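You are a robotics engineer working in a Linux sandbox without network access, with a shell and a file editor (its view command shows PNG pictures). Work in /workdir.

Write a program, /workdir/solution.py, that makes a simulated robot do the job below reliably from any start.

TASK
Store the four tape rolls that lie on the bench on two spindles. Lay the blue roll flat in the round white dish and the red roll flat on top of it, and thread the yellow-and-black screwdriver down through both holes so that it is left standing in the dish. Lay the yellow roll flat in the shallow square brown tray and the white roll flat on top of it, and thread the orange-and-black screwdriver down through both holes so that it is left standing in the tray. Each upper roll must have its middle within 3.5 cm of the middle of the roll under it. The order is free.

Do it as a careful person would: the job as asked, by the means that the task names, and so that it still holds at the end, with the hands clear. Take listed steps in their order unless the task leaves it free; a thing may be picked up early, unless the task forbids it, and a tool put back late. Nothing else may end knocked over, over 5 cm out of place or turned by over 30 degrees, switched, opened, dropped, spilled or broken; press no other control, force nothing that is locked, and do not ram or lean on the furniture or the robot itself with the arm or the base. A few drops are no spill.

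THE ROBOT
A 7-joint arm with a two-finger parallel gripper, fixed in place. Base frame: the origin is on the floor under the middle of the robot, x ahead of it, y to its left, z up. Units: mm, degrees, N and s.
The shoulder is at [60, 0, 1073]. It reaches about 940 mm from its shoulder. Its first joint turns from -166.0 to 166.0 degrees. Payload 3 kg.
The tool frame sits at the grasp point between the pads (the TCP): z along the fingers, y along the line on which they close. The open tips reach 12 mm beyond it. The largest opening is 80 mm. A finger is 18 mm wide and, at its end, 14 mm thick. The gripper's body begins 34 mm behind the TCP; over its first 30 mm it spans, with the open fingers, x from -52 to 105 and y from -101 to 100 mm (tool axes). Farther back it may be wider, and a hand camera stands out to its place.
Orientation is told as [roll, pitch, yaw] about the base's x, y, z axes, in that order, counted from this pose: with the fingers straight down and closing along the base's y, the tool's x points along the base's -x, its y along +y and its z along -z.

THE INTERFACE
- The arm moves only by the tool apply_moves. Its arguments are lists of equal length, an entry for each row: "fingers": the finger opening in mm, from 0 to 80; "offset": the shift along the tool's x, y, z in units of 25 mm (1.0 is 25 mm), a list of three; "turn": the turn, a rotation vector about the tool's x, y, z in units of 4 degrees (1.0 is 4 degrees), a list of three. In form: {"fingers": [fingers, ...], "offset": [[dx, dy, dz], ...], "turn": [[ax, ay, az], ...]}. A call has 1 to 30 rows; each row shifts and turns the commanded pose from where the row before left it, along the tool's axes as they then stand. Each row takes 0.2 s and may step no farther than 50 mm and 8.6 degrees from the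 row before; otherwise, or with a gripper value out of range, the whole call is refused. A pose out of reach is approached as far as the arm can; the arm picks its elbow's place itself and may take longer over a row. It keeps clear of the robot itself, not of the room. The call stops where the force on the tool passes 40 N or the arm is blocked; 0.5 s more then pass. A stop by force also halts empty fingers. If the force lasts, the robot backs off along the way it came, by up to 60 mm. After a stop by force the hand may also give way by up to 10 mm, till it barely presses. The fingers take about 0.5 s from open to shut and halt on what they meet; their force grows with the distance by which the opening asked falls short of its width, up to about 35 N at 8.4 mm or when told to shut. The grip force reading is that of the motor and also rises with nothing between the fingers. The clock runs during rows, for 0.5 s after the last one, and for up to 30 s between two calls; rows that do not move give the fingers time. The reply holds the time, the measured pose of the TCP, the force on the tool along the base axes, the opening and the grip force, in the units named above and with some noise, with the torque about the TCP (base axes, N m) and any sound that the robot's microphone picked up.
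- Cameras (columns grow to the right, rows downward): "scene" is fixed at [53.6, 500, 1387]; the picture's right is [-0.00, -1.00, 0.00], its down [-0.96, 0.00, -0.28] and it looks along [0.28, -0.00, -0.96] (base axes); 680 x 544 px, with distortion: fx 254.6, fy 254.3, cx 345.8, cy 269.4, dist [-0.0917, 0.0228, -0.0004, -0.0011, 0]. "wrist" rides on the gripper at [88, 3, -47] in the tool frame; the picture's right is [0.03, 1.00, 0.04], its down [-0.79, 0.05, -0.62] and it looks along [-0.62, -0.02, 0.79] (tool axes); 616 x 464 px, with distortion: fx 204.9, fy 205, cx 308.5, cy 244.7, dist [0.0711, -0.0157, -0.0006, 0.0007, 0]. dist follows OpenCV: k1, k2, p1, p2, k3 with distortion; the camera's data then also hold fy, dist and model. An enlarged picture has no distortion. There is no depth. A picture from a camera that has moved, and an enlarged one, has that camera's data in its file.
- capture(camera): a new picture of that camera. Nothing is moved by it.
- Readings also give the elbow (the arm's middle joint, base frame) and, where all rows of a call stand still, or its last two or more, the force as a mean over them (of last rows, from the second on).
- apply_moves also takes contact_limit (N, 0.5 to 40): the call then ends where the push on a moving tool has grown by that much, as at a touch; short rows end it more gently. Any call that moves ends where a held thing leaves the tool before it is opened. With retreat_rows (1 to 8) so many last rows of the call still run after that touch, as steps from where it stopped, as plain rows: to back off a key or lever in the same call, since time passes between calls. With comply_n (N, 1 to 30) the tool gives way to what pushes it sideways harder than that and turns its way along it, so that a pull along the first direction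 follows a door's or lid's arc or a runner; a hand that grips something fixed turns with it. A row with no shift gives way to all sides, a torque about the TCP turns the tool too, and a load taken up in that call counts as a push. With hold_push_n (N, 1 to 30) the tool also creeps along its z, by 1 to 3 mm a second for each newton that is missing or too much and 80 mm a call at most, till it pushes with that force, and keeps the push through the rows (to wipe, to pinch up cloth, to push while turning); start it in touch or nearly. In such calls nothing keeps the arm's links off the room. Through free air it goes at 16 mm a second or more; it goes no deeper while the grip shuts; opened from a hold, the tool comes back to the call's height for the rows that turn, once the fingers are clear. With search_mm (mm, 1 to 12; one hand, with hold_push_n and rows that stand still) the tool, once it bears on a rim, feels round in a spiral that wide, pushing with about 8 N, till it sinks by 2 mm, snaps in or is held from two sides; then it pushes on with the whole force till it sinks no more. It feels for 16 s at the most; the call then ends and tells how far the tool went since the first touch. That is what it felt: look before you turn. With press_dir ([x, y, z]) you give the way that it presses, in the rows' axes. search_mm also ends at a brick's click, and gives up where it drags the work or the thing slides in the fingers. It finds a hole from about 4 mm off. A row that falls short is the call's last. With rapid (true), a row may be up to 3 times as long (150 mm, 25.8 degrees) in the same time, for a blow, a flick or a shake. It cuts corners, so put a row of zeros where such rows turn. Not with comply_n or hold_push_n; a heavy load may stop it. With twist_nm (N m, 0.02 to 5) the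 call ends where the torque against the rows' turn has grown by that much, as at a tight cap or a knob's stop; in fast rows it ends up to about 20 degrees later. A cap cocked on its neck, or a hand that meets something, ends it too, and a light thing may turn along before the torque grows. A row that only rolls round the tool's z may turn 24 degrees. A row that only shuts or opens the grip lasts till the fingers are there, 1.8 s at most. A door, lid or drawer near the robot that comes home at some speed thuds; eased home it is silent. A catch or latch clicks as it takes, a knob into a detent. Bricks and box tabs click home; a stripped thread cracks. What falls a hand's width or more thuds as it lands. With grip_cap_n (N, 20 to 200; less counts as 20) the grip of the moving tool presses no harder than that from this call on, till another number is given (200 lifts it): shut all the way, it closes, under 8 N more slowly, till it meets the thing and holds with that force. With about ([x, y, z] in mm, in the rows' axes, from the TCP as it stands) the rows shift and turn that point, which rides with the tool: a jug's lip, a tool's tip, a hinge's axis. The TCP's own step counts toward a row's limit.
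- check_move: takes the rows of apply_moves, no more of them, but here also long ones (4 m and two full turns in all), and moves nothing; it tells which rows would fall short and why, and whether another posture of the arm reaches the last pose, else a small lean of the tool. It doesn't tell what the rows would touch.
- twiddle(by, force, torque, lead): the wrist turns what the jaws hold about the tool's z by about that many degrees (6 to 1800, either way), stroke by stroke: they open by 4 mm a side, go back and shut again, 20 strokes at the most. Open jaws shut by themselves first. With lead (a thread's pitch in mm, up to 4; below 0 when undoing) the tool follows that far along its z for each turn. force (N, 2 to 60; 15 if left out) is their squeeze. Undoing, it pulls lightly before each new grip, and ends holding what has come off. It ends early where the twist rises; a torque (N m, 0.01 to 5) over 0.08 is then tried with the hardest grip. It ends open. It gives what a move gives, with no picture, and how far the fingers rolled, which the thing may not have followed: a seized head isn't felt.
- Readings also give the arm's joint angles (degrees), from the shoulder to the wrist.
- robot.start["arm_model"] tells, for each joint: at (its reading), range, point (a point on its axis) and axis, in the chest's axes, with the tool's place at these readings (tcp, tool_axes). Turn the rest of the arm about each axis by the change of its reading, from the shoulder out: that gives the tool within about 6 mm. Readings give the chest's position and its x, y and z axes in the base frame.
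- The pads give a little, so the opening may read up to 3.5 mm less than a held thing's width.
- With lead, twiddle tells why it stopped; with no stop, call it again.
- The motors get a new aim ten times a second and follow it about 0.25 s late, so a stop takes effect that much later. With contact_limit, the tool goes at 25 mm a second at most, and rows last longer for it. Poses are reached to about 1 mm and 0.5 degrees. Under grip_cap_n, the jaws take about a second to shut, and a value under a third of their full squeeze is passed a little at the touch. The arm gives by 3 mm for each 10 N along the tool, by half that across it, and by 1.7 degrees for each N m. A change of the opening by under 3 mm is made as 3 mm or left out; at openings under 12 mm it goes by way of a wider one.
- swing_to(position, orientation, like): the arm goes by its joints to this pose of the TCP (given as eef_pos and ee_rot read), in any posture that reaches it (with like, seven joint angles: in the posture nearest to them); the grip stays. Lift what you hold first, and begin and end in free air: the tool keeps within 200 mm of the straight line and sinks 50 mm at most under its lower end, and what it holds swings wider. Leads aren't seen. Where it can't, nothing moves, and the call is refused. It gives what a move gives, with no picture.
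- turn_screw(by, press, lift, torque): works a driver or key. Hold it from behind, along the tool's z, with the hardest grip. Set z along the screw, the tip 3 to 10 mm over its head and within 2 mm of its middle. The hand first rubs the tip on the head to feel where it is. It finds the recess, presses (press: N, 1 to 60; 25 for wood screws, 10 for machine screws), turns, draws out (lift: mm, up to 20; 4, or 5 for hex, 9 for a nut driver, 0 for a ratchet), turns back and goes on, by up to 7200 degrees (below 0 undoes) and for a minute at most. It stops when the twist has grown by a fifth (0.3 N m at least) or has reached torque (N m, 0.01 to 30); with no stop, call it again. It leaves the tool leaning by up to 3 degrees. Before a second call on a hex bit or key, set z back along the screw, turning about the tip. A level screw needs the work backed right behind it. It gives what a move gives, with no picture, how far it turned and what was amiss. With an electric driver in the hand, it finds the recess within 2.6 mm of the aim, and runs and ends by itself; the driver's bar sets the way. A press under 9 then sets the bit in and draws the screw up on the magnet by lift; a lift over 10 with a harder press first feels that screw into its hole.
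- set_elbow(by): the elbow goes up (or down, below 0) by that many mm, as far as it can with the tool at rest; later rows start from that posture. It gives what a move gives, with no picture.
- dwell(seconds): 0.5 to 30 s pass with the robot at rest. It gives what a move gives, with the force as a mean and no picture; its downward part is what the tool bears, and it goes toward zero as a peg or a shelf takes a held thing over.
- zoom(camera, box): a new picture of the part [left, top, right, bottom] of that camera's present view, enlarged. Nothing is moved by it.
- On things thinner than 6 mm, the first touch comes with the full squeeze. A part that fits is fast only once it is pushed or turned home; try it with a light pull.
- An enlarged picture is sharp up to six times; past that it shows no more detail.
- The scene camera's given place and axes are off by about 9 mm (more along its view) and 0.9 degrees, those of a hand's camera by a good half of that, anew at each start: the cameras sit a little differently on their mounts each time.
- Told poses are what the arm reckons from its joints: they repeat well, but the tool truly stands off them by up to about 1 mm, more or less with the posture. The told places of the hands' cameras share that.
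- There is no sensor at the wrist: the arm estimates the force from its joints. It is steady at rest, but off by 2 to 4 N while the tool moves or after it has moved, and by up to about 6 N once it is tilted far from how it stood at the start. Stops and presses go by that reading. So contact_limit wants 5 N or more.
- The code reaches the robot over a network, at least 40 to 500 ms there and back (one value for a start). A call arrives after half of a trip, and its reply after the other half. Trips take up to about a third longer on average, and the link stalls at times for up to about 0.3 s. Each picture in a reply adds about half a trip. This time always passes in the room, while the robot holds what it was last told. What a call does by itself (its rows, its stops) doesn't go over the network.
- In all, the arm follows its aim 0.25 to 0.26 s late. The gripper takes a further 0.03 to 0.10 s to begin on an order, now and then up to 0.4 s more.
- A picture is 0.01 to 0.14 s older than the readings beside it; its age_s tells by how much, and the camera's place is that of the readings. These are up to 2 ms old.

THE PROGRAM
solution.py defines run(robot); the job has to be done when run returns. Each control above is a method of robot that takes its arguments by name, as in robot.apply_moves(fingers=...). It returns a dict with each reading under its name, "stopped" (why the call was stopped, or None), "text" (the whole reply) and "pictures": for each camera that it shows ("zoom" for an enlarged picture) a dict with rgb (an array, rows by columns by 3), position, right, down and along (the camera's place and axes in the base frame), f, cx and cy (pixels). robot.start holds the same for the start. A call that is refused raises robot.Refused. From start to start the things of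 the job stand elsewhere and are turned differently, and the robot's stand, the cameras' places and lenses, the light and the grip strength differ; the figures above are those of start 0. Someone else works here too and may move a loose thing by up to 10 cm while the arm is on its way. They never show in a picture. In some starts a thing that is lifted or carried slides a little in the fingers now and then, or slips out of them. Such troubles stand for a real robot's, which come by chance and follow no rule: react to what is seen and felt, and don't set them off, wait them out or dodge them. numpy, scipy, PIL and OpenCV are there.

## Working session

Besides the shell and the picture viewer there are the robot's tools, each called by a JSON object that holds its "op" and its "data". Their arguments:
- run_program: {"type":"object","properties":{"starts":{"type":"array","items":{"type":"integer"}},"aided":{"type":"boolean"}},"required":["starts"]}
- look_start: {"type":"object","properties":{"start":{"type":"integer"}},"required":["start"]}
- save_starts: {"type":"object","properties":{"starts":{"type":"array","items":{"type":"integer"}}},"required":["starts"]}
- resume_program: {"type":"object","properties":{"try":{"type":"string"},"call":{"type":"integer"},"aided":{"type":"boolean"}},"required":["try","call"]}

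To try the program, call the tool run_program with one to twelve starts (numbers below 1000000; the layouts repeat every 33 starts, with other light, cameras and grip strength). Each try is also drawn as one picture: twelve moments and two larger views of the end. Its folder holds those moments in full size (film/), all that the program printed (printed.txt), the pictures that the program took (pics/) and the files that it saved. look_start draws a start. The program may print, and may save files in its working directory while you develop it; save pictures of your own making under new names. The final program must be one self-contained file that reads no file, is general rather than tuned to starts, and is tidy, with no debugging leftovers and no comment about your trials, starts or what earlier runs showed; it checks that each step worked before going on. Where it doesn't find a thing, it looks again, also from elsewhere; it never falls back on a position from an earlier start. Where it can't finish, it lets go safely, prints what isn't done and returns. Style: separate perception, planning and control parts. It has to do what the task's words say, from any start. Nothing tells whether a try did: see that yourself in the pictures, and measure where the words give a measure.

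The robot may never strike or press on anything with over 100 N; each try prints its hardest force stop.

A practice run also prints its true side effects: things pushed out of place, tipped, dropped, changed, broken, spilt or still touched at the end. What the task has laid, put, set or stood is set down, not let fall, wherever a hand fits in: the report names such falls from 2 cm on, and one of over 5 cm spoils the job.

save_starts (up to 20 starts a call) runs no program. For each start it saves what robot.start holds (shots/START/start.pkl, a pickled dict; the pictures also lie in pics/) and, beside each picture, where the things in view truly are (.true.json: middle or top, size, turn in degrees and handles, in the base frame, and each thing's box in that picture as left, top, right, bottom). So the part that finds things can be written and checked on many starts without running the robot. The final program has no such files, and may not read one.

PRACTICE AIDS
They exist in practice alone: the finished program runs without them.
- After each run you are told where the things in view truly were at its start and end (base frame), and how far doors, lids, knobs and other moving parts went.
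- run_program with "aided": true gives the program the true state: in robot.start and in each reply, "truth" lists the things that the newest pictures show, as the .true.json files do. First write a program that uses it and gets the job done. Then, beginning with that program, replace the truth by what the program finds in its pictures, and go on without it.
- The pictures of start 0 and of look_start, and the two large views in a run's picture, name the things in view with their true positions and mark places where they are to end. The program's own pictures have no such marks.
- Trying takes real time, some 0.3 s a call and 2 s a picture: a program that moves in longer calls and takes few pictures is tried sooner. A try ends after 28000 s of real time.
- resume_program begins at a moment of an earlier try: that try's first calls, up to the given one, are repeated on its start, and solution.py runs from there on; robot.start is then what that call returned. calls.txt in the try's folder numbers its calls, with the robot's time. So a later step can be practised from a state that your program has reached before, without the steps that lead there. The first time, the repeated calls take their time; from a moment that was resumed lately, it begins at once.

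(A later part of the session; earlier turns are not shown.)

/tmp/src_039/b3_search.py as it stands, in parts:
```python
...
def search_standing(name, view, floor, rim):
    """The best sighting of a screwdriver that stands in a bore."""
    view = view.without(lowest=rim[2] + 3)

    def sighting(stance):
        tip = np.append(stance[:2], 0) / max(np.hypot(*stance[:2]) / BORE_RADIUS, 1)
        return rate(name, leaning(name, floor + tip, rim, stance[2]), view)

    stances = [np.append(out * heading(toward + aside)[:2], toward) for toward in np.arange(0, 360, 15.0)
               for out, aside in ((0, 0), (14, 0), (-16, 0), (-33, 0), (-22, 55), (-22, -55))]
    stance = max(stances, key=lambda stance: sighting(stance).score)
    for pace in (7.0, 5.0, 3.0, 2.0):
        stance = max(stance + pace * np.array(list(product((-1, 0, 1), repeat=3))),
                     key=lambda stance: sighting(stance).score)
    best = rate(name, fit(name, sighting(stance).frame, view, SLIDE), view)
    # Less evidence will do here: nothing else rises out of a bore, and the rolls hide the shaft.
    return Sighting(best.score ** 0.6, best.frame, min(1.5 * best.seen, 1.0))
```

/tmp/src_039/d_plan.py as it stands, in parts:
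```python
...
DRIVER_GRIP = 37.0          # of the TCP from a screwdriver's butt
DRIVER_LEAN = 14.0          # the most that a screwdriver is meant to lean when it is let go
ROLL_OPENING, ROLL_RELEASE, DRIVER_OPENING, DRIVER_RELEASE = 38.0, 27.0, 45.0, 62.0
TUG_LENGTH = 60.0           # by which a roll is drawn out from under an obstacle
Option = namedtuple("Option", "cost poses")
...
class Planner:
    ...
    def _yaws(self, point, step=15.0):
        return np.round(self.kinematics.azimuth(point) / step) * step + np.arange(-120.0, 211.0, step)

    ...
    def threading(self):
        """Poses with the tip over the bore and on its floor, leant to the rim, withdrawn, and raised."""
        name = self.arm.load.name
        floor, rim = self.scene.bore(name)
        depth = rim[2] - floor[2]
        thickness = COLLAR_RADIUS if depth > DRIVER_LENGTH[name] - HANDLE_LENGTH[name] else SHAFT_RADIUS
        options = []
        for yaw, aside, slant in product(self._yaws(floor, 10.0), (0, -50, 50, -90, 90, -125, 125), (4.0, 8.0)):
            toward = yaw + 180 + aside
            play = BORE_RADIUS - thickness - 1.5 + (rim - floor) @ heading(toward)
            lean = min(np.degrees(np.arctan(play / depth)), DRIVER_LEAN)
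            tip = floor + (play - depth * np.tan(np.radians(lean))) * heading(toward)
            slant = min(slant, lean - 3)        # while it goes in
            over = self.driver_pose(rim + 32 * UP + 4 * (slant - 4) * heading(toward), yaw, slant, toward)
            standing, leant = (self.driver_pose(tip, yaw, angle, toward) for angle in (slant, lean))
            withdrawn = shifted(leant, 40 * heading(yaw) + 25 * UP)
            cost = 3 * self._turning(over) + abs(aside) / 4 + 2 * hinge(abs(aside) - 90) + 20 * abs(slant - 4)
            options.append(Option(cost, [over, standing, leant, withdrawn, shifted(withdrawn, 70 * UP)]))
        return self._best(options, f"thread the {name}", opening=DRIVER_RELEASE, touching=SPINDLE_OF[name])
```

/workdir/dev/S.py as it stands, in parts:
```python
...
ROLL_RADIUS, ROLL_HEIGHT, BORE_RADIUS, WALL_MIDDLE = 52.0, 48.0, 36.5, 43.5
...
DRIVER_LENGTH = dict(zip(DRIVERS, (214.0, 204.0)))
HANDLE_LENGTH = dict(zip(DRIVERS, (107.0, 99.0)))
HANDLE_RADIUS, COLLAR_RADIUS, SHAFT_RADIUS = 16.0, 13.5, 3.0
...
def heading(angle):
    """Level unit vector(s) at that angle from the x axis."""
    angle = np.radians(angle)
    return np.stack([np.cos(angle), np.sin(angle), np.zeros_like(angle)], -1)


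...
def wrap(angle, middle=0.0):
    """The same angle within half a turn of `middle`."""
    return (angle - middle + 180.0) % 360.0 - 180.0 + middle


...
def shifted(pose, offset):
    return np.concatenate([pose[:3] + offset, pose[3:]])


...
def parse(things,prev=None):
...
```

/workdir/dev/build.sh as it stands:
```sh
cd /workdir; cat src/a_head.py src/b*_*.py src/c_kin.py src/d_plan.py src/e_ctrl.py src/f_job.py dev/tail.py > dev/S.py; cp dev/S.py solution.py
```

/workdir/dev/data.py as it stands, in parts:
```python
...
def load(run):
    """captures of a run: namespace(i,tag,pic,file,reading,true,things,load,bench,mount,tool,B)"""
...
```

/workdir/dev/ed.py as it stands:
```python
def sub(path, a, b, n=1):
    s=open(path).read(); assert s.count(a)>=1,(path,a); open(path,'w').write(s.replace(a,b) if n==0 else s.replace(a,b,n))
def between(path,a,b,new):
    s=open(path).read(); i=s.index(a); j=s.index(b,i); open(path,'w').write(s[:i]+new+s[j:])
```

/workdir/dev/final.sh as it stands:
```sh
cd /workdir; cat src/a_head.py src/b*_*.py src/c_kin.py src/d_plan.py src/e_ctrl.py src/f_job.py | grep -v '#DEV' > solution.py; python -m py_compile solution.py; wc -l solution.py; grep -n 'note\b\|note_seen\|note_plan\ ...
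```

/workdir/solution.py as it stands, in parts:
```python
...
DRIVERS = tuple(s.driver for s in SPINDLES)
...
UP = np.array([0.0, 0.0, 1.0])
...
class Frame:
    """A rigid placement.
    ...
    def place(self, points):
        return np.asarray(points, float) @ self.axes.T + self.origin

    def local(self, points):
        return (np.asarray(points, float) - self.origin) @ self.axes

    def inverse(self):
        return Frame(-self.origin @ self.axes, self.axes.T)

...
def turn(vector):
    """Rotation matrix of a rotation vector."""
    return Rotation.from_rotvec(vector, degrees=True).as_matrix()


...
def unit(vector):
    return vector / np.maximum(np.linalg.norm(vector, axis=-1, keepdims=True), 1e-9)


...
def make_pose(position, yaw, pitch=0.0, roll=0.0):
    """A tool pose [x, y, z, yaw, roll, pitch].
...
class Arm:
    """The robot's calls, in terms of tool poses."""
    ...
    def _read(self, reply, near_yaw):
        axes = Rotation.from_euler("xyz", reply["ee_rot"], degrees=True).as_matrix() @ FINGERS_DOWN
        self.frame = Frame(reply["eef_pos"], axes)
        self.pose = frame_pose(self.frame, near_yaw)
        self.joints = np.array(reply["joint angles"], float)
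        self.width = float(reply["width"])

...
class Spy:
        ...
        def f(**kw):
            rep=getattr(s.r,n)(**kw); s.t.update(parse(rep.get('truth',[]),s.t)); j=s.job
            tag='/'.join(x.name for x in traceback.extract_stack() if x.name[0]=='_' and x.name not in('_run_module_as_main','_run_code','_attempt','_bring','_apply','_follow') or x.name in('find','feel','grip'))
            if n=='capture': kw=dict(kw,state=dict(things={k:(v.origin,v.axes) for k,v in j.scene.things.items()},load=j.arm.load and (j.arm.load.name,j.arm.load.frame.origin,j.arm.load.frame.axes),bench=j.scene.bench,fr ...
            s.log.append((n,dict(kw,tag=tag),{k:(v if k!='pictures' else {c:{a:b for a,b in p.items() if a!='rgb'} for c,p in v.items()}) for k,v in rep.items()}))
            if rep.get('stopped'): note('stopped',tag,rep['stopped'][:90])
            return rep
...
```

```bash
cd /workdir; cat > dev/release.py <<'E'
import glob,pickle,sys,numpy as np,S
np.set_printoptions(suppress=True,linewidth=200)
rows={'so':[],'sy':[]}
for run in sorted(glob.glob('/workdir/runs/0[2-9]*')):
    if run.split('/')[-1]<(sys.argv[1] if len(sys.argv)>1 else '023'): continue
    try: L=pickle.load(open(run+'/log.pkl','rb'))
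    except Exception: continue
    t={};T=[]
    for n,kw,r in L:
        new=S.parse(r.get('truth',[]),t); t=dict(t,**new); T.append((t,new))
    for i,(n,kw,r) in enumerate(L):
        if '_thread/_let_go' in kw.get('tag',''):
            p=np.array(r['eef_pos'])
            k=min(('so','sy'),key=lambda k:np.linalg.norm(np.array(T[-1][0][k]['centre'])-p)) if 'so' in t and 'sy' in t else None
            if not k or k not in T[i-1][1]: continue
            lo,up=('yellow','white') if k=='so' else ('blue','red'); Ln=102 if k=='so' else 107
            def geo(t):
                x=t[k]; lean=90-x['tilt']; d=-S.heading(float(x['yaw'])); c=np.array(x['centre']); tip=c-Ln*np.sin(np.radians(lean))*d
                return lean,x['yaw'],(tip-t[lo]['centre'])@d,(c-t[up]['centre'])@d,c[2]-t[up]['centre'][2]
            a,b=geo(T[i-1][0]),geo(T[-1][0])
            du=np.linalg.norm(np.subtract(T[-1][0][up]['centre'],T[i-1][0][up]['centre']))
            rows[k].append([int(run.split('/')[-1][:3]),int(run.split('start')[-1]),L[i-1][2]['wrist_force'][2]-r['wrist_force'][2],a[0],a[2],a[3],a[4],b[0],b[2],b[3],b[4],S.wrap(b[1]-a[1]),du])
for k,v in rows.items():
    v=np.array(v); print(k,len(v),'run start dF | lean tip mid z | lean tip mid z | dyaw dUpper')
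    print(np.percentile(v[:,2:],[0,10,50,90,100],axis=0).round(1))
    if k=='so': print(v[(v[:,7]>19)|(v[:,-1]>2)].round(1))
E
dev/py dev/release.py
```

```text
so 54 run start dF | lean tip mid z | lean tip mid z | dyaw dUpper
[[  1.8 -10.  -16.6  26.3  27.  -14.  -22.9  28.9  24.   -8.    0. ]
 [  3.4  16.    0.9  29.2  29.   16.   -4.7  29.4  27.   -5.4   0. ]
 [  4.3  16.    3.3  30.4  29.   16.    2.8  30.9  29.    0.    0. ]
 [  5.5  16.    4.9  31.4  29.   21.    4.4  31.9  29.    1.    0. ]
 [  6.3  17.   56.7  38.   29.   21.   64.4  38.8  29.   13.    1. ]]
[[ 23.   34.    4.1  16.    1.3  30.4  29.   20.   -4.8  31.1  27.    6.    0. ]
 [ 24.   41.    1.9  16.    2.9  29.   29.   20.   -1.9  31.   27.    6.    0. ]
 [ 24.   55.    4.1  16.    1.4  30.6  29.   21.   -6.   31.8  27.   -7.    0. ]
 [ 25.   49.    4.6  16.    2.3  30.4  29.   21.   -4.6  31.9  27.   -8.    0. ]
 [ 25.   68.    4.8  16.    2.8  30.9  29.   21.   -4.7  31.9  27.   -3.    0. ]
 [ 26.   45.    6.   16.    3.9  31.2  29.   21.   -3.   32.8  27.    1.    0. ]
 [ 26.   53.    4.9  16.    3.8  31.9  29.   21.   -4.7  31.8  27.   -6.    0. ]
 [ 27.   50.    5.8  16.    3.3  26.3  29.   21.   -3.3  28.9  27.   -6.    0. ]
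 [ 29.  204.    5.5  16.    2.1  29.3  29.   21.   -6.5  29.   27.   -6.    0. ]
 [ 37.   33.    4.6  16.    2.5  29.3  29.   20.   -1.4  32.4  27.    8.    0. ]
 [ 37.   45.    4.2  16.    5.   29.7  29.   21.   -3.6  29.9  27.   -1.    0. ]
 [ 37.   70.    3.5  16.  -16.6  29.6  29.   21.  -22.9  31.7  27.    0.    0. ]
 [ 38.   36.    4.3  16.    3.1  30.6  29.   21.   -4.   31.9  27.   -7.    0. ]
 [ 38.   49.    4.6  16.    8.   27.3  29.   21.    3.7  31.4  27.    0.    0. ]]
sy 38 run start dF | lean tip mid z | lean tip mid z | dyaw dUpper
[[  0.3  -7.  -19.   13.   17.   -7.  -20.1  14.2  16.   -4.    0. ]
 [  1.8   2.   -7.7  16.   17.7   1.   -8.1  17.8  17.   -1.3   0. ]
 [  3.   12.   -4.4  18.5  18.   13.   -5.1  19.1  18.    0.    0. ]
 [  4.   14.   17.7  20.9  19.   14.   19.8  21.3  19.    2.    0. ]
 [  4.5  14.   37.8  24.5  19.   15.   38.9  25.5  19.    5.    2.8]]
```

```bash
cd /workdir; cat > /tmp/exp2.py <<'E'

def run(robot):
    arm=Arm(robot); rng=np.random.default_rng(SEED); arm.opening=0.0; name=DRIVERS[1]; Ln=204.
    arm.pose=make_pose(arm.pose[:3],170.2,89.7,0.0)
    def T():
        r=robot.dwell(seconds=0.5)
        x=sorted([x for x in r['truth'] if x['name']=='parcel tape roll' and x['centre'][0]<560],key=lambda x:x['centre'][2])
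        d=[x for x in r['truth'] if x['name']=='cross screwdriver'][0]
        return [np.array(a['centre']+[a['yaw'],a['tilt']],float) for a in x+[d]]+[np.array(r['wrist_force'])]
    robot.capture(camera='scene')
    def axes_of(lean,toward): return turn((toward+180)*UP)@turn([0,90-lean,0])
    def stand(tip,lean,toward):
        A=axes_of(lean,toward); return Frame(tip-Ln*A[:,0],A)
    t=T(); FL=815.3
    f0=stand(np.array([463.6,488.5,FL]),4.,-11.)
    held=arm.frame.inverse()@f0; cen=f0.local(t[2][:3])
    def go(f,n=1,**o):
        s=arm.frame.inverse()@(f@held.inverse()); rv=Rotation.from_matrix(s.axes).as_rotvec(degrees=True)
        fr=[Frame(s.origin*k/n,turn(rv*k/n)) for k in range(n+1)]; st=[a.inverse()@b for a,b in zip(fr,fr[1:])]
        r=robot.apply_moves(fingers=[float(arm.opening)]*n,offset=[(x.origin/25).tolist() for x in st],turn=[(rv/n/4).tolist()]*n,**o); arm._read(r,170); return r['stopped']
    def here(): return arm.frame@held
    out=open('cyc.txt','w')
    for k,(lean,gap,dz) in enumerate(CASES):
        lo,up,d,_=t; toward=-11+rng.uniform(-20,5); h=heading(toward); side=heading(toward+90)
        play=36.5-3-gap; tip=np.append(up[:2],FL)+(play-96.5*np.tan(np.radians(lean)))*h+rng.normal(0,2.)*side
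        go(Frame(8*UP)@here(),2); go(stand(tip+8*UP,4,toward),6)
        ok=go(stand(tip-10*UP,4,toward),12,contact_limit=5); arm._read(robot.dwell(seconds=.5),170)
        z=here().place([Ln,0,0])[2]-FL
        go(stand(tip+(z+dz)*UP,lean,toward),int((lean-4)*.73)+1)
        a=T(); f=here()
        arm.opening=arm.width+11; go(f,3); t=b=T()
        print(k,lean,gap,dz,'z %.1f'%z,'F %.1f'%(a[3]-b[3])[2],'drv',(b[2]-a[2]),'tilt',a[2][4],'up',(b[1]-t0[1])[:2] if k else '',(b[1]-a[1])[:2],file=out,flush=True); t0=b
        if b[2][4]<60 or b[1][4]>2: print('fell',k); break
        cen=f.local(a[2][:3]); A=axes_of(90-b[2][4]-2.,b[2][3]+180) if np.abs(b[2]-a[2])[3:].max()>1 or abs(90-a[2][4]-2-lean)>1 else f.axes
        go(Frame(b[2][:3]-A@cen,A),4); arm.opening=0.; go(here(),3)
E
sh dev/build.sh; cat /tmp/exp2.py >> solution.py; cat >> solution.py <<'E'
SEED=1
CASES=[(l,g,-.8) for l in(8,11,14) for g in(-1.5,1.5,4,7) for _ in range(5)]
E
```

```text
(no output)
```

{"op": "resume_program", "data": {"try": "040_start228", "call": 150, "aided": true}}

```text
start 228: the program ran to its end; ended at 690 s after 250 calls; force stops 0; side effects: screwdriver is still touched; picture: runs/045_start228/film.png
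truly, at the start (base frame, mm): parcel tape roll middle [605.0, 266.0, 836.0], turned -39.0 degrees; trinket dish middle [670.0, 399.0, 824.0], turned 44.0 degrees; parcel tape roll middle [760.0, 151.0, 836.0], turned 100.0 degrees; flat screwdriver middle [372.0, 679.0, 827.0], turned -46.0 degrees; trinket dish top [670.0, 399.0, 820.0], turned 44.0 degrees; parcel tape roll middle [307.0, 563.0, 836.0], turned 122.0 degrees; brown tray top [456.0, 488.0, 815.0], turned -143.0 degrees; parcel tape roll middle [793.0, 347.0, 836.0], turned -150.0 degrees; cross screwdriver middle [204.0, 745.0, 827.0], turned -127.0 degrees; tray middle [456.0, 488.0, 827.0], turned -143.0 degrees; earphones box middle [607.0, 576.0, 829.0], turned -71.0 degrees; order carton front flap middle [762.0, 454.0, 949.0], turned to 163.6 degrees (shut 0.0, open 170.0)
truly, at the end (base frame, mm): parcel tape roll middle [667.0, 402.0, 860.0], turned 34.0 degrees; trinket dish middle [667.0, 400.0, 824.0], turned 42.0 degrees; parcel tape roll middle [668.0, 402.0, 908.0], turned 45.0 degrees; flat screwdriver middle [646.0, 398.0, 925.0], turned -7.0 degrees; parcel tape roll middle [458.0, 489.0, 840.0], turned 172.0 degrees; parcel tape roll middle [471.0, 488.0, 888.0], turned -146.0 degrees; cross screwdriver middle [506.0, 478.0, 920.0], turned 171.0 degrees; tray middle [456.0, 488.0, 827.0], turned -143.0 degrees; earphones box middle [607.0, 576.0, 829.0], turned -71.0 degrees; order carton front flap middle [762.0, 454.0, 949.0], turned to 163.6 degrees (shut 0.0, open 170.0); bike lamp box middle [513.0, 732.0, 834.0], turned -50.0 degrees; order carton left flap middle [765.0, 657.0, 961.0], turned to 138.1 degrees (shut 0.0, open 170.0); order carton middle [861.0, 529.0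, 872.0], turned -53.0 degrees; barcode scanner power switch middle [613.0, 810.0, 835.0], turned to -10.0 degrees (shut -10.0, open 10.0); postal scale tare button middle [381.0, 828.0, 841.0], slid to -0.0 (shut 0.0, open 3.0)
truly, parts that move: order carton front flap turns from 0 (shut) to 170 (open) degrees: 163.6 at the start, 163.6 to 163.6 on the way, 163.6 at the end; order carton left flap turns from 0 (shut) to 170 (open) degrees: 138.1 at the start, 138.1 to 138.1 on the way, 138.1 at the end; postal scale tare button slides from 0 (shut) to 3 (open) mm: -0 at the start, -0 to -0 on the way, -0 at the end; barcode scanner power switch turns from -10 (shut) to 10 (open) degrees: -10 at the start, -10 to -10 on the way, -10 at the end
fell 24
```

```bash
cd /workdir && cat $(ls -d runs/* | tail -1)/cyc.txt | tr -d '[]' | sed 's/\. / /g; s/\.$//; s/  */ /g'
```

```text
0 8 -1.5 -0.8 z 0.2 F 2.6 drv 0 0 0 0 0 tilt 80.0 up 0 0
1 8 -1.5 -0.8 z -0.1 F 3.4 drv 0 0 0 0 0 tilt 80.0 up 2 -1 0 0
2 8 -1.5 -0.8 z 0.0 F 2.7 drv 0 0 0 0 0 tilt 80.0 up 2 -1 0 0
3 8 -1.5 -0.8 z -0.2 F 2.5 drv 0 -1 0 -3 -1 tilt 80.0 up 1 0 0 0
4 8 -1.5 -0.8 z -0.2 F 3.8 drv 0 0 0 0 0 tilt 80.0 up 1 0 0 0
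5 8 1.5 -0.8 z -0.4 F 3.3 drv 4 -1 -1 -1 -4 tilt 80.0 up 0 -1 0 -1
6 8 1.5 -0.8 z -1.7 F 2.8 drv 2 -1 -1 -1 -2 tilt 79.0 up 0 0 0 0
7 8 1.5 -0.8 z -2.1 F 2.4 drv 0 -3 0 -10 -1 tilt 80.0 up 0 0 0 0
8 8 1.5 -0.8 z -2.4 F 3.7 drv -1 -3 0 -9 -1 tilt 80.0 up 0 0 0 0
9 8 1.5 -0.8 z -1.7 F 2.0 drv 0 0 0 0 0 tilt 82.0 up 1 0 0 0
10 8 4 -0.8 z -1.8 F 3.4 drv 5 0 -2 -1 -6 tilt 80.0 up 1 0 1 0
11 8 4 -0.8 z -3.5 F 3.2 drv 3 -2 -1 -2 -3 tilt 79.0 up 0 0 0 0
12 8 4 -0.8 z -3.6 F 3.9 drv 5 -1 -3 2 -10 tilt 80.0 up 1 -1 1 0
13 8 4 -0.8 z -4.0 F 1.9 drv 4 -2 -2 -3 -4 tilt 79.0 up 0 0 0 0
14 8 4 -0.8 z -4.9 F 2.8 drv 2 -2 0 -2 -2 tilt 79.0 up 0 0 0 0
15 8 7 -0.8 z -4.4 F 1.3 drv 4 -6 -3 -6 -6 tilt 80.0 up 1 -1 1 -1
16 8 7 -0.8 z -4.1 F 0.2 drv 8 -4 -2 -1 -4 tilt 79.0 up 1 0 1 0
17 8 7 -0.8 z -3.9 F 0.0 drv 9 -5 -2 -6 -4 tilt 78.0 up 0 0 0 0
18 8 7 -0.8 z -4.4 F 0.1 drv 7 -4 -3 -4 -4 tilt 78.0 up 1 0 1 0
19 8 7 -0.8 z -5.3 F -0.4 drv 6 -6 -2 -3 -4 tilt 78.0 up 1 -1 1 -1
20 11 -1.5 -0.8 z -5.2 F -0.9 drv 1 -3 -1 -1 -2 tilt 76.0 up 0 0 0 0
21 11 -1.5 -0.8 z -4.8 F 0.2 drv 0 0 -2 -3 -2 tilt 76.0 up 0 0 0 0
22 11 -1.5 -0.8 z -5.4 F -0.6 drv 2 0 -1 -1 -3 tilt 77.0 up 0 0 0 0
23 11 -1.5 -0.8 z -5.0 F 0.5 drv 4 -1 -1 -4 -2 tilt 76.0 up 1 0 1 0
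24 11 -1.5 -0.8 z -10.7 F 0.2 drv 0 0 0 3 0 tilt 55.0 up 0 0 0 0
```

```bash
cd /workdir && python3 - <<'E'
import sys; sys.path.insert(0,'dev')
from ed import *
between('/tmp/exp2.py',"        cen=f.local(a[2][:3])","        go(Frame(b[2]","        A=axes_of(90-b[2][4]-2.,b[2][3]+180)\n")
s=open('/tmp/exp2.py').read()+"""        t=T(); A=axes_of(90-t[2][4]-2.,t[2][3]+180); held=arm.frame.inverse()@Frame(t[2][:3]-A@cen,A)
"""
s=s.replace("go(Frame(b[2][:3]-A@cen,A),4)","held=held0; go(Frame(b[2][:3]-A@cen,A),4)").replace("cen=f0.local(t[2][:3])","cen=f0.local(t[2][:3]); held0=held").replace(",'up',(b[1]-t0[1])[:2] if k else ''",",'up'")
s=s.replace("toward=-11+rng.uniform(-20,5);","toward=-11+rng.uniform(-20,5)\n        if (up-lo)[:2]@heading(-18.)[:2]>3:\n            h=heading(-18.); e=np.append(lo[:2],FL+8)-33.5*h; go(Frame(8*UP)@here(),2); go(stand(e+25*h,0,-18),6); go(stand(e+6.7*h,-4,-18),8); go(stand(e+30*h,0,-18),4); lo,up,d,_=T()\n       ")
open('/tmp/exp2.py','w').write(s)
E
sh dev/build.sh; cat /tmp/exp2.py >> solution.py; cat >> solution.py <<'E'
SEED=2
CASES=[(l,g,-.8) for g in(-4,-1.5,1.5,4,7) for l in(7,10,14) for _ in range(5)]
E
```

```text
(no output)
```

{"op": "resume_program", "data": {"try": "040_start228", "call": 150, "aided": true}}

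```text
start 228: the program ran to its end; ended at 523 s after 138 calls; force stops 0; side effects: none; picture: runs/046_start228/film.png
truly, at the start (base frame, mm): parcel tape roll middle [605.0, 266.0, 836.0], turned -39.0 degrees; trinket dish middle [670.0, 399.0, 824.0], turned 44.0 degrees; parcel tape roll middle [760.0, 151.0, 836.0], turned 100.0 degrees; flat screwdriver middle [372.0, 679.0, 827.0], turned -46.0 degrees; trinket dish top [670.0, 399.0, 820.0], turned 44.0 degrees; parcel tape roll middle [307.0, 563.0, 836.0], turned 122.0 degrees; brown tray top [456.0, 488.0, 815.0], turned -143.0 degrees; parcel tape roll middle [793.0, 347.0, 836.0], turned -150.0 degrees; cross screwdriver middle [204.0, 745.0, 827.0], turned -127.0 degrees; tray middle [456.0, 488.0, 827.0], turned -143.0 degrees; earphones box middle [607.0, 576.0, 829.0], turned -71.0 degrees; order carton front flap middle [762.0, 454.0, 949.0], turned to 163.6 degrees (shut 0.0, open 170.0)
truly, at the end (base frame, mm): parcel tape roll middle [667.0, 402.0, 860.0], turned 34.0 degrees; trinket dish middle [667.0, 400.0, 824.0], turned 42.0 degrees; parcel tape roll middle [668.0, 402.0, 908.0], turned 45.0 degrees; flat screwdriver middle [646.0, 398.0, 925.0], turned -7.0 degrees; parcel tape roll middle [460.0, 489.0, 840.0], turned 171.0 degrees; parcel tape roll middle [468.0, 487.0, 888.0], turned -152.0 degrees; cross screwdriver middle [501.0, 478.0, 921.0], turned 164.0 degrees; tray middle [456.0, 488.0, 827.0], turned -143.0 degrees; earphones box middle [607.0, 576.0, 829.0], turned -71.0 degrees; order carton front flap middle [762.0, 454.0, 949.0], turned to 163.6 degrees (shut 0.0, open 170.0); bike lamp box middle [513.0, 732.0, 834.0], turned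 -50.0 degrees; order carton left flap middle [765.0, 657.0, 961.0], turned to 138.1 degrees (shut 0.0, open 170.0); order carton middle [861.0, 529.0, 872.0], turned -53.0 degrees; barcode scanner power switch middle [613.0, 810.0, 835.0], turned to -10.0 degrees (shut -10.0, open 10.0); postal scale tare button middle [381.0, 828.0, 841.0], slid to -0.0 (shut 0.0, open 3.0)
truly, parts that move: order carton front flap turns from 0 (shut) to 170 (open) degrees: 163.6 at the start, 163.6 to 163.6 on the way, 163.6 at the end; order carton left flap turns from 0 (shut) to 170 (open) degrees: 138.1 at the start, 138.1 to 138.1 on the way, 138.1 at the end; postal scale tare button slides from 0 (shut) to 3 (open) mm: -0 at the start, -0 to -0 on the way, -0 at the end; barcode scanner power switch turns from -10 (shut) to 10 (open) degrees: -10 at the start, -10 to -10 on the way, -10 at the end
fell 8
```

```bash
cd /workdir && cat $(ls -d runs/* | tail -1)/cyc.txt | tr -d '[]' | sed 's/\. / /g; s/\.$//; s/  */ /g; s/ -0.8 / /; s/\.0 up/ up/'
```

```text
0 7 -4 z 0.2 F 3.7 drv 0 0 0 0 0 tilt 81 up 0 0
1 7 -4 z 0.5 F 3.5 drv 1 2 0 9 -1 tilt 81 up 0 0
2 7 -4 z 0.5 F 3.7 drv 0 0 0 0 0 tilt 81 up 0 0
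3 7 -4 z 0.3 F 3.6 drv 0 0 0 -1 0 tilt 80 up 0 0
4 7 -4 z 0.6 F 3.6 drv 0 0 0 -1 0 tilt 81 up 0 0
5 10 -4 z 0.1 F 5.2 drv 1 1 0 5 -1 tilt 79 up 0 0
6 10 -4 z 0.6 F 2.7 drv 0 0 0 1 0 tilt 78 up 0 0
7 10 -4 z 0.4 F 4.0 drv 1 0 0 1 0 tilt 78 up 0 0
8 10 -4 z -9.3 F 0.0 drv 0 0 0 0 0 tilt 40 up 0 0
```

```bash
cd /workdir && python3 - <<'E'
import cv2,numpy as np
a=cv2.imread('runs/046_start228/film.png')[600:]; b=cv2.imread('runs/045_start228/film.png')[600:]
cv2.imwrite('view/s.png',np.vstack([a,b]))
E
tail -22 runs/046_start228/calls.txt | tr '\n' ';'
```

```text
267 491.1 s apply_moves;268 492.3 s dwell;269 494.0 s apply_moves;270 495.2 s dwell;271 497.6 s apply_moves;272 498.7 s dwell;273 500.2 s apply_moves;274 501.6 s apply_moves;275 502.8 s dwell;276 503.9 s apply_moves;277 505.3 s apply_moves;278 507.6 s apply_moves;279 509.0 s apply_moves;280 510.2 s dwell;281 511.2 s apply_moves;282 513.1 s apply_moves;283 516.2 s apply_moves;284 517.4 s dwell;285 519.1 s apply_moves;286 520.2 s dwell;287 521.7 s apply_moves;288 522.9 s dwell;
```

View /workdir/view/s.png

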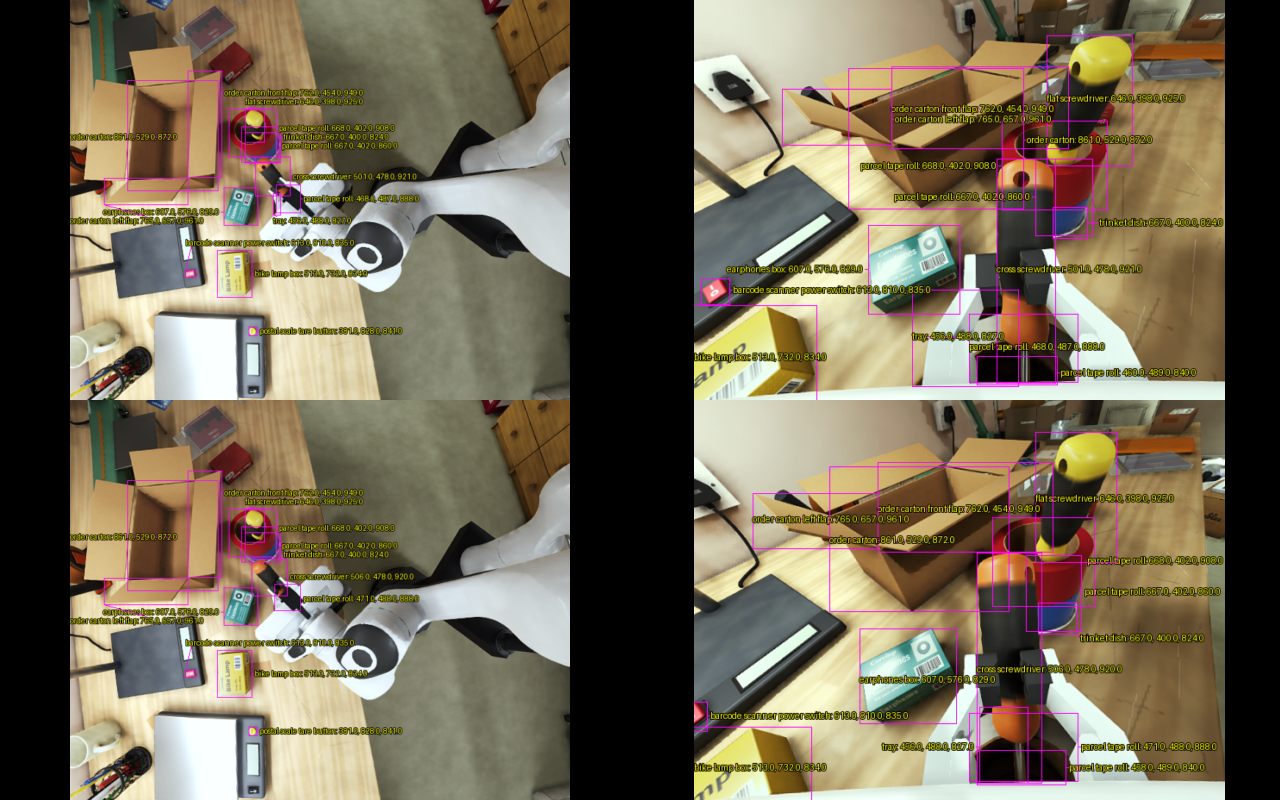

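```bash
cd /workdir && python3 - <<'E'
import sys; sys.path.insert(0,'dev')
from ed import *
s=open('/tmp/exp2.py').read()
s=s[:s.index("    out=open(")].replace("        fr=[Frame(","        n=max(n,int(np.linalg.norm(rv)/5)+1,int(np.linalg.norm(s.origin)/15)+1)\n        fr=[Frame(")+'''    out=open('cyc.txt','w')
    def true(t):
        A=axes_of(90-t[2][4],t[2][3]+180); ax=unit(A[:,0]+np.radians(2.)*arm.frame.axes[:,2])
        return aim(t[2][:3]+3.2*0*arm.frame.axes[:,2],ax,cen)
    def aim(p,ax,local):
        A0=axes_of(0,-11.); A=Rotation.align_vectors(ax,A0[:,0])[0].as_matrix()@A0
        return Frame(p-A@local,A)
    def st(tip,lean,toward): return aim(tip,axes_of(lean,toward)[:,0],[Ln,0,0])
    for k,(lean,gap,dz,lat) in enumerate(CASES):
        lo,up,d,_=t; toward=-11+rng.uniform(-20,20); off=np.append((up-lo)[:2],0)
        if np.linalg.norm(off)>5: toward=min(toward+np.array([0,-50,50,-90,90,-135,135]),key=lambda a:heading(a)@off)
        h=heading(toward); side=heading(toward+90); lat=lat*rng.choice([-1,1])
        play=np.sqrt(33.5**2-lat**2)-gap; tip=np.append(up[:2],FL)+(play-96.5*np.tan(np.radians(lean)))*h+lat*side
        go(Frame(6*UP)@here(),2); go(st(tip+6*UP,4,toward),4)
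        ok=go(st(tip-10*UP,4,toward),11,contact_limit=5); arm._read(robot.dwell(seconds=.5),170)
        z=here().place([Ln,0,0])[2]-FL
        go(st(tip+(z+dz)*UP,lean,toward),int((lean-4)*.73)+1)
        a=T(); f=here(); w=arm.width
        arm.opening=43.5; go(f,3); arm.opening=62; go(f,3); t=b=T()
        print(k,lean,gap,dz,lat,round(toward+11),round(z,1),w,round((a[3]-b[3])[2],1),round((b[2]-a[2])[:3]@h),round((b[2]-a[2])[:3]@side),wrap((b[2]-a[2])[3]),90-a[2][4],90-b[2][4],round(np.linalg.norm((b[1]-a[1])[:2])),file=out,flush=True)
        if b[2][4]<30 or b[1][4]>2 or w<20: print('fell',k); break
        held=held0; go(true(b),2); arm.opening=0.; go(here(),3)
        t=T(); held=arm.frame.inverse()@true(t)
'''
open('/tmp/exp2.py','w').write(s)
E
sh dev/build.sh; cat /tmp/exp2.py >> solution.py; cat >> solution.py <<'E'
SEED=3
CASES=[(l,g,-.8,lat) for g,lat in((-2.5,2),(-2.5,6),(1.5,2),(-2.5,10),(4,4)) for l in(7,10,14) for _ in range(8)]
E
cat > dev/cyc.py <<'E'
import sys,numpy as np
v=np.vstack([np.loadtxt(f,ndmin=2) for f in sys.argv[1:]]); g={}
for r in v: g.setdefault((r[2],abs(r[4]),r[3],r[1]),[]).append(r)
for k,rs in g.items(): print('gap %g lat %g dz %g lean %g:'%k,' '.join('%d>%d(%+d)%s'%(r[12],r[13],r[10],'' if r[7]>30 and abs(r[6])<4 else '!w%dz%d'%(r[7],r[6])) for r in rs))
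E
```

```text
(no output)
```

{"op": "resume_program", "data": {"try": "040_start228", "call": 150, "aided": true}}

```text
start 228: the program crashed; ended at 539 s after 131 calls; force stops 0; side effects: tape x19 tipped; sale box was pushed out of place; sale box was pushed out of place; bulb dish was pushed out of place; screwdriver is still touched; tape x19 doesn't lie flat; picture: runs/047_start228/film.png
truly, at the start (base frame, mm): parcel tape roll middle [605.0, 266.0, 836.0], turned -39.0 degrees; trinket dish middle [670.0, 399.0, 824.0], turned 44.0 degrees; parcel tape roll middle [760.0, 151.0, 836.0], turned 100.0 degrees; flat screwdriver middle [372.0, 679.0, 827.0], turned -46.0 degrees; trinket dish top [670.0, 399.0, 820.0], turned 44.0 degrees; parcel tape roll middle [307.0, 563.0, 836.0], turned 122.0 degrees; brown tray top [456.0, 488.0, 815.0], turned -143.0 degrees; parcel tape roll middle [793.0, 347.0, 836.0], turned -150.0 degrees; cross screwdriver middle [204.0, 745.0, 827.0], turned -127.0 degrees; tray middle [456.0, 488.0, 827.0], turned -143.0 degrees; earphones box middle [607.0, 576.0, 829.0], turned -71.0 degrees; order carton front flap middle [762.0, 454.0, 949.0], turned to 163.6 degrees (shut 0.0, open 170.0)
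truly, at the end (base frame, mm): parcel tape roll middle [667.0, 402.0, 860.0], turned 34.0 degrees; trinket dish middle [667.0, 400.0, 824.0], turned 42.0 degrees; parcel tape roll middle [668.0, 402.0, 908.0], turned 45.0 degrees; flat screwdriver middle [646.0, 398.0, 925.0], turned -7.0 degrees; parcel tape roll middle [602.0, 631.0, 840.0], turned 103.0 degrees; parcel tape roll middle [542.0, 650.0, 874.0], turned -147.0 degrees; cross screwdriver middle [555.0, 648.0, 874.0], turned -15.0 degrees; tray middle [577.0, 635.0, 827.0], turned 171.0 degrees; bike lamp box middle [503.0, 784.0, 834.0], turned -41.0 degrees; barcode scanner power switch middle [613.0, 810.0, 835.0], turned to -10.0 degrees (shut -10.0, open 10.0); earphones box middle [694.0, 609.0, 829.0], turned -109.0 degrees; postal scale tare button middle [381.0, 828.0, 841.0], slid to -0.0 (shut 0.0, open 3.0); order carton left flap middle [765.0, 657.0, 961.0], turned to 138.1 degrees (shut 0.0, open 170.0); barcode scanner middle [735.0, 851.0, 964.0], turned -44.0 degrees; order carton front flap middle [762.0, 454.0, 949.0], turned to 163.6 degrees (shut 0.0, open 170.0); postal scale middle [437.0, 966.0, 835.0], turned -55.0 degrees
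truly, parts that move: order carton front flap turns from 0 (shut) to 170 (open) degrees: 163.6 at the start, 163.6 to 163.6 on the way, 163.6 at the end; order carton left flap turns from 0 (shut) to 170 (open) degrees: 138.1 at the start, 138.1 to 138.1 on the way, 138.1 at the end; postal scale tare button slides from 0 (shut) to 3 (open) mm: -0 at the start, -0 to -0 on the way, -0 at the end; barcode scanner power switch turns from -10 (shut) to 10 (open) degrees: -10 at the start, -10 to -10 on the way, -10 at the end; order carton back flap turns from 0 (shut) to 170 (open) degrees: 154.8 at the start, 154.8 to 154.8 on the way, 154.8 at the end; order carton right flap turns from 0 (shut) to 170 (open) degrees: 155.3 at the start, 155.3 to 155.3 on the way, 155.3 at the end
Traceback (most recent call last):
  File "solution.py", line 1997, in run
    print(k,lean,gap,dz,lat,round(toward+11),round(z,1),w,round((a[3]-b[3])[2],1),round((b[2]-a[2])[:3]@h),round((b[2]-a[2])[:3]@side),wrap((b[2]-a[2])[3]),90-a[2][4],90-b[2][4],round(np.linalg.norm((b[1]-a[1])[:2])),file=out,flush=True)
                                                                 ~^^^
IndexError: list index out of range
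```

```bash
cd /workdir && python3 dev/cyc.py $(ls -d runs/* | tail -1)/cyc.txt
```

```text
gap -2.5 lat 2 dz -0.8 lean 7: 9>9(+0) 9>9(+0) 9>10(+0) -3>-3(+0) 1>-2(-12) -2>-1(-2)!w56z-6 -2>2(+0) -10>-16(-1)!w41z-5
gap -2.5 lat 2 dz -0.8 lean 10: -25>-22(+2) -17>-22(+2)!w32z-9
```

```bash
cd /workdir; python3 - <<'E'
import sys; sys.path.insert(0,'dev')
from ed import *
between('/tmp/exp2.py',"        if np.linalg.norm(off)>5:","        h=heading(toward)",'''        if np.linalg.norm(off)>6:
            c=np.append(up[:2],FL+8); go(Frame(6*UP)@here(),2); go(st(c,3,-11),4); go(st(c+60*UP,3,-11),4)
            go(st(np.append(lo[:2],FL+68)-34*unit(off),3,-11),10); go(st(np.append(lo[:2],FL+68),3,-11),4); go(st(np.append(lo[:2],FL+8),3,-11),5); lo,up,d,_=T()
            if arm.width<30 or abs(d[4]-85)>4: print('lost in push',k,arm.width,d); break
''')
sub('/tmp/exp2.py',"rng.uniform(-20,20)","rng.uniform(-12,12)")
sub('/tmp/exp2.py',"if b[2][4]<30 or","if b[2][4]<60 or")
s=open('/tmp/exp2.py').read()+"        if abs(arm.width-32.5)>3 or np.abs(t[2]-b[2])[[0,1,2,4]].max()>8: print('regrip',k,arm.width,t[2],b[2]); break\n"
open('/tmp/exp2.py','w').write(s)
E
sh dev/build.sh; cat /tmp/exp2.py >> solution.py; cat >> solution.py <<'E'
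SEED=3
CASES=[(l,g,-.8,lat) for g,lat in((-2.5,2),(-2.5,6),(1.5,2),(-2.5,10),(4,4)) for l in(7,10,14) for _ in range(6)]
E
```

```text
(no output)
```

{"op": "resume_program", "data": {"try": "040_start228", "call": 150, "aided": true}}

```text
start 228: the program ran to its end; ended at 2119 s after 1264 calls; force stops 0; side effects: screwdriver is still touched; picture: runs/048_start228/film.png
truly, at the start (base frame, mm): parcel tape roll middle [605.0, 266.0, 836.0], turned -39.0 degrees; trinket dish middle [670.0, 399.0, 824.0], turned 44.0 degrees; parcel tape roll middle [760.0, 151.0, 836.0], turned 100.0 degrees; flat screwdriver middle [372.0, 679.0, 827.0], turned -46.0 degrees; trinket dish top [670.0, 399.0, 820.0], turned 44.0 degrees; parcel tape roll middle [307.0, 563.0, 836.0], turned 122.0 degrees; brown tray top [456.0, 488.0, 815.0], turned -143.0 degrees; parcel tape roll middle [793.0, 347.0, 836.0], turned -150.0 degrees; cross screwdriver middle [204.0, 745.0, 827.0], turned -127.0 degrees; tray middle [456.0, 488.0, 827.0], turned -143.0 degrees; earphones box middle [607.0, 576.0, 829.0], turned -71.0 degrees; order carton front flap middle [762.0, 454.0, 949.0], turned to 163.6 degrees (shut 0.0, open 170.0)
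truly, at the end (base frame, mm): parcel tape roll middle [667.0, 402.0, 860.0], turned 34.0 degrees; trinket dish middle [667.0, 400.0, 824.0], turned 42.0 degrees; parcel tape roll middle [668.0, 402.0, 908.0], turned 45.0 degrees; flat screwdriver middle [646.0, 398.0, 925.0], turned -7.0 degrees; parcel tape roll middle [477.0, 490.0, 840.0], turned 174.0 degrees; parcel tape roll middle [479.0, 489.0, 888.0], turned -147.0 degrees; cross screwdriver middle [509.0, 481.0, 915.0], turned 173.0 degrees; tray middle [455.0, 491.0, 827.0], turned -142.0 degrees; earphones box middle [607.0, 576.0, 829.0], turned -71.0 degrees; order carton front flap middle [762.0, 454.0, 949.0], turned to 163.6 degrees (shut 0.0, open 170.0); bike lamp box middle [513.0, 732.0, 834.0], turned -50.0 degrees; order carton left flap middle [765.0, 657.0, 961.0], turned to 138.1 degrees (shut 0.0, open 170.0); order carton middle [861.0, 529.0, 872.0], turned -53.0 degrees; barcode scanner power switch middle [613.0, 810.0, 835.0], turned to -10.0 degrees (shut -10.0, open 10.0); postal scale tare button middle [381.0, 828.0, 841.0], slid to -0.0 (shut 0.0, open 3.0); order carton right flap middle [961.0, 395.0, 951.0], turned to 155.3 degrees (shut 0.0, open 170.0)
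truly, parts that move: order carton front flap turns from 0 (shut) to 170 (open) degrees: 163.6 at the start, 163.6 to 163.6 on the way, 163.6 at the end; order carton left flap turns from 0 (shut) to 170 (open) degrees: 138.1 at the start, 138.1 to 138.1 on the way, 138.1 at the end; postal scale tare button slides from 0 (shut) to 3 (open) mm: -0 at the start, -0 to -0 on the way, -0 at the end; barcode scanner power switch turns from -10 (shut) to 10 (open) degrees: -10 at the start, -10 to -10 on the way, -10 at the end; order carton right flap turns from 0 (shut) to 170 (open) degrees: 155.3 at the start, 155.3 to 155.3 on the way, 155.3 at the end
```

```bash
cd /workdir && python3 dev/cyc.py $(ls -d runs/* | tail -1)/cyc.txt
```

```text
gap -2.5 lat 2 dz -0.8 lean 7: 9>9(+0) 9>9(-1) 10>10(+2) 9>10(+2) 8>8(+0) 9>9(+0)
gap -2.5 lat 2 dz -0.8 lean 10: 12>12(+0) 13>14(+3) 12>12(+0) 12>13(-5) 11>11(+0) 13>13(+2)
gap -2.5 lat 2 dz -0.8 lean 14: 16>16(+0) 16>16(+0) 15>15(+0) 16>16(+0) 14>18(-5) 16>16(+0)
gap -2.5 lat 6 dz -0.8 lean 7: 9>9(+6) 10>10(+4) 10>10(+0) 9>9(+7) 10>10(+0) 10>10(+5)
gap -2.5 lat 6 dz -0.8 lean 10: 13>13(+0) 13>13(+0) 12>12(+0) 11>12(+0)!w31z8 11>12(+4) 13>15(-5)
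gap -2.5 lat 6 dz -0.8 lean 14: 15>20(+2) 17>21(+0) 16>16(+0) 16>20(+6) 17>17(+0) 17>21(-2)
gap 1.5 lat 2 dz -0.8 lean 7: 8>11(+0) 10>13(+3) 10>12(+5) 10>11(+5) 10>11(+1) 9>9(+0)
gap 1.5 lat 2 dz -0.8 lean 10: 12>21(-2) 13>20(+3) 12>20(-2) 12>20(-1) 13>16(-4) 11>15(+0)
gap 1.5 lat 2 dz -0.8 lean 14: 16>20(+0) 20>21(+0)!w31z6 16>20(+1) 17>21(+1) 16>20(+1) 17>21(+0)
gap -2.5 lat 10 dz -0.8 lean 7: 9>9(+0) 9>11(+8) 11>11(+0) 10>11(-4) 9>12(-9) 10>10(-2)
gap -2.5 lat 10 dz -0.8 lean 10: 12>16(-9) 12>15(+9) 13>14(+0) 11>11(+0)!w31z5 12>12(+0) 12>13(+9)
gap -2.5 lat 10 dz -0.8 lean 14: 17>19(-3) 16>17(+9) 17>21(+4) 16>16(+0) 16>17(+9) 17>21(+4)
gap 4 lat 4 dz -0.8 lean 7: 9>14(-4) 9>20(-2) 9>20(+5) 10>16(+5) 10>21(+2) 8>20(+3)
gap 4 lat 4 dz -0.8 lean 10: 12>20(-2) 13>20(+0) 13>20(+0) 13>21(-1) 13>21(-3)!w31z5 12>20(-1)
gap 4 lat 4 dz -0.8 lean 14: 17>21(-1) 16>21(+2) 17>20(+2) 17>21(+0) 16>20(+0) 15>20(+1)!w31z5
```

```bash
cd /workdir; python3 - <<'E'
import sys; sys.path.insert(0,'dev')
from ed import *
p='src/d_plan.py'
sub(p,"DRIVER_LEAN = 14.0          # the most that a screwdriver is meant to lean when it is let go\n","RIM_NUDGE = 2.0             # a screwdriver is leant so far into the rim, lest it fall against that and skid\n")
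between(p,"        thickness = COLLAR_RADIUS if depth","            slant = min(slant, lean - 3)",'''        top_heavy = depth < DRIVER_LENGTH[name] - HANDLE_LENGTH[name]   # then it must stand steeply, near the wall
        thickness, off_middle = (SHAFT_RADIUS, 24.0) if top_heavy else (COLLAR_RADIUS, 3.5)
        options = []
        for yaw, aside, slant in product(self._yaws(floor, 10.0), (0, -50, 50, -90, 90, -125, 125), (4.0, 8.0)):
            toward = yaw + 180 + aside
            play = BORE_RADIUS - thickness + RIM_NUDGE + (rim - floor) @ heading(toward)
            foot = np.clip(play - depth * np.tan(np.radians(slant + 3)), 0, off_middle)
            tip, lean = floor + foot * heading(toward), np.degrees(np.arctan((play - foot) / depth))
''')
sub(p,"            options.append(Option(cost, [over, standing, leant, withdrawn, shifted(withdrawn, 70 * UP)]))","            options.append(Option(cost + 3 * lean, [over, standing, leant, withdrawn, shifted(withdrawn, 70 * UP)]))")
sub('src/b3_search.py',"((0, 0), (14, 0), (-16, 0),","((0, 0), (11, 0), (22, 0), (-16, 0),")
E
sed -n 150,200p runs/040_start230/calls.txt | awk '{printf "%s:%s:%s ", $1,$2,substr($4,1,3)}'; echo; python3 - <<'E'
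import glob
R='/workdir/runs/040_start230/'
c=[l.split() for l in open(R+'calls.txt')]; c=[x[0] for x in c if x[3]=='capture']
f=[x.split('/')[-1][:3] for x in sorted(glob.glob(R+'pics/*wrist.png'))][1:]
print([(a,b) for a,b in zip(c,f) if 150<int(a)<205])
E
```

```text
150:288.6:cap 151:291.6:app 152:293.0:app 153:299.7:app 154:301.5:app 155:302.9:app 156:304.6:app 157:304.7:cap 158:306.3:app 159:306.4:cap 160:308.1:app 161:308.1:cap 162:311.1:app 163:312.5:app 164:317.1:app 165:317.2:cap 166:323.7:app 167:323.8:cap 168:326.8:app 169:327.9:dwe 170:334.9:app 171:335.7:app 172:335.8:cap 173:340.0:app 174:340.1:cap 175:342.1:app 176:342.2:cap 177:342.7:cap 178:347.5:app 179:347.6:cap 180:348.2:cap 181:349.9:app 182:350.0:cap 183:351.6:app 184:351.7:cap 185:352.3:cap 186:357.0:app 187:357.1:cap 188:357.6:cap 189:359.4:app 190:359.4:cap 191:361.1:app 192:361.2:cap 193:361.7:cap 194:366.5:app 195:366.5:cap 196:367.1:cap 197:370.3:app 198:371.8:app 199:371.9:cap 200:373.8:app 
[('157', '186'), ('159', '188'), ('161', '191'), ('165', '195'), ('167', '197'), ('172', '203'), ('174', '205'), ('176', '207'), ('177', '208'), ('179', '211'), ('180', '212'), ('182', '214'), ('184', '216'), ('185', '217'), ('187', '219'), ('188', '220'), ('190', '222'), ('192', '224'), ('193', '225'), ('195', '228'), ('196', '229'), ('199', '232'), ('201', '234'), ('202', '235'), ('204', '237')]
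```

```bash
cd /workdir && python3 - <<'E'
import cv2,numpy as np
R='runs/040_start230/'
ims=[cv2.imread(R+'pics/%03d_wrist.png'%i) for i in (203,205,207)]
cv2.imwrite('view/s.png',np.hstack(ims))
E
```

```text
(no output)
```

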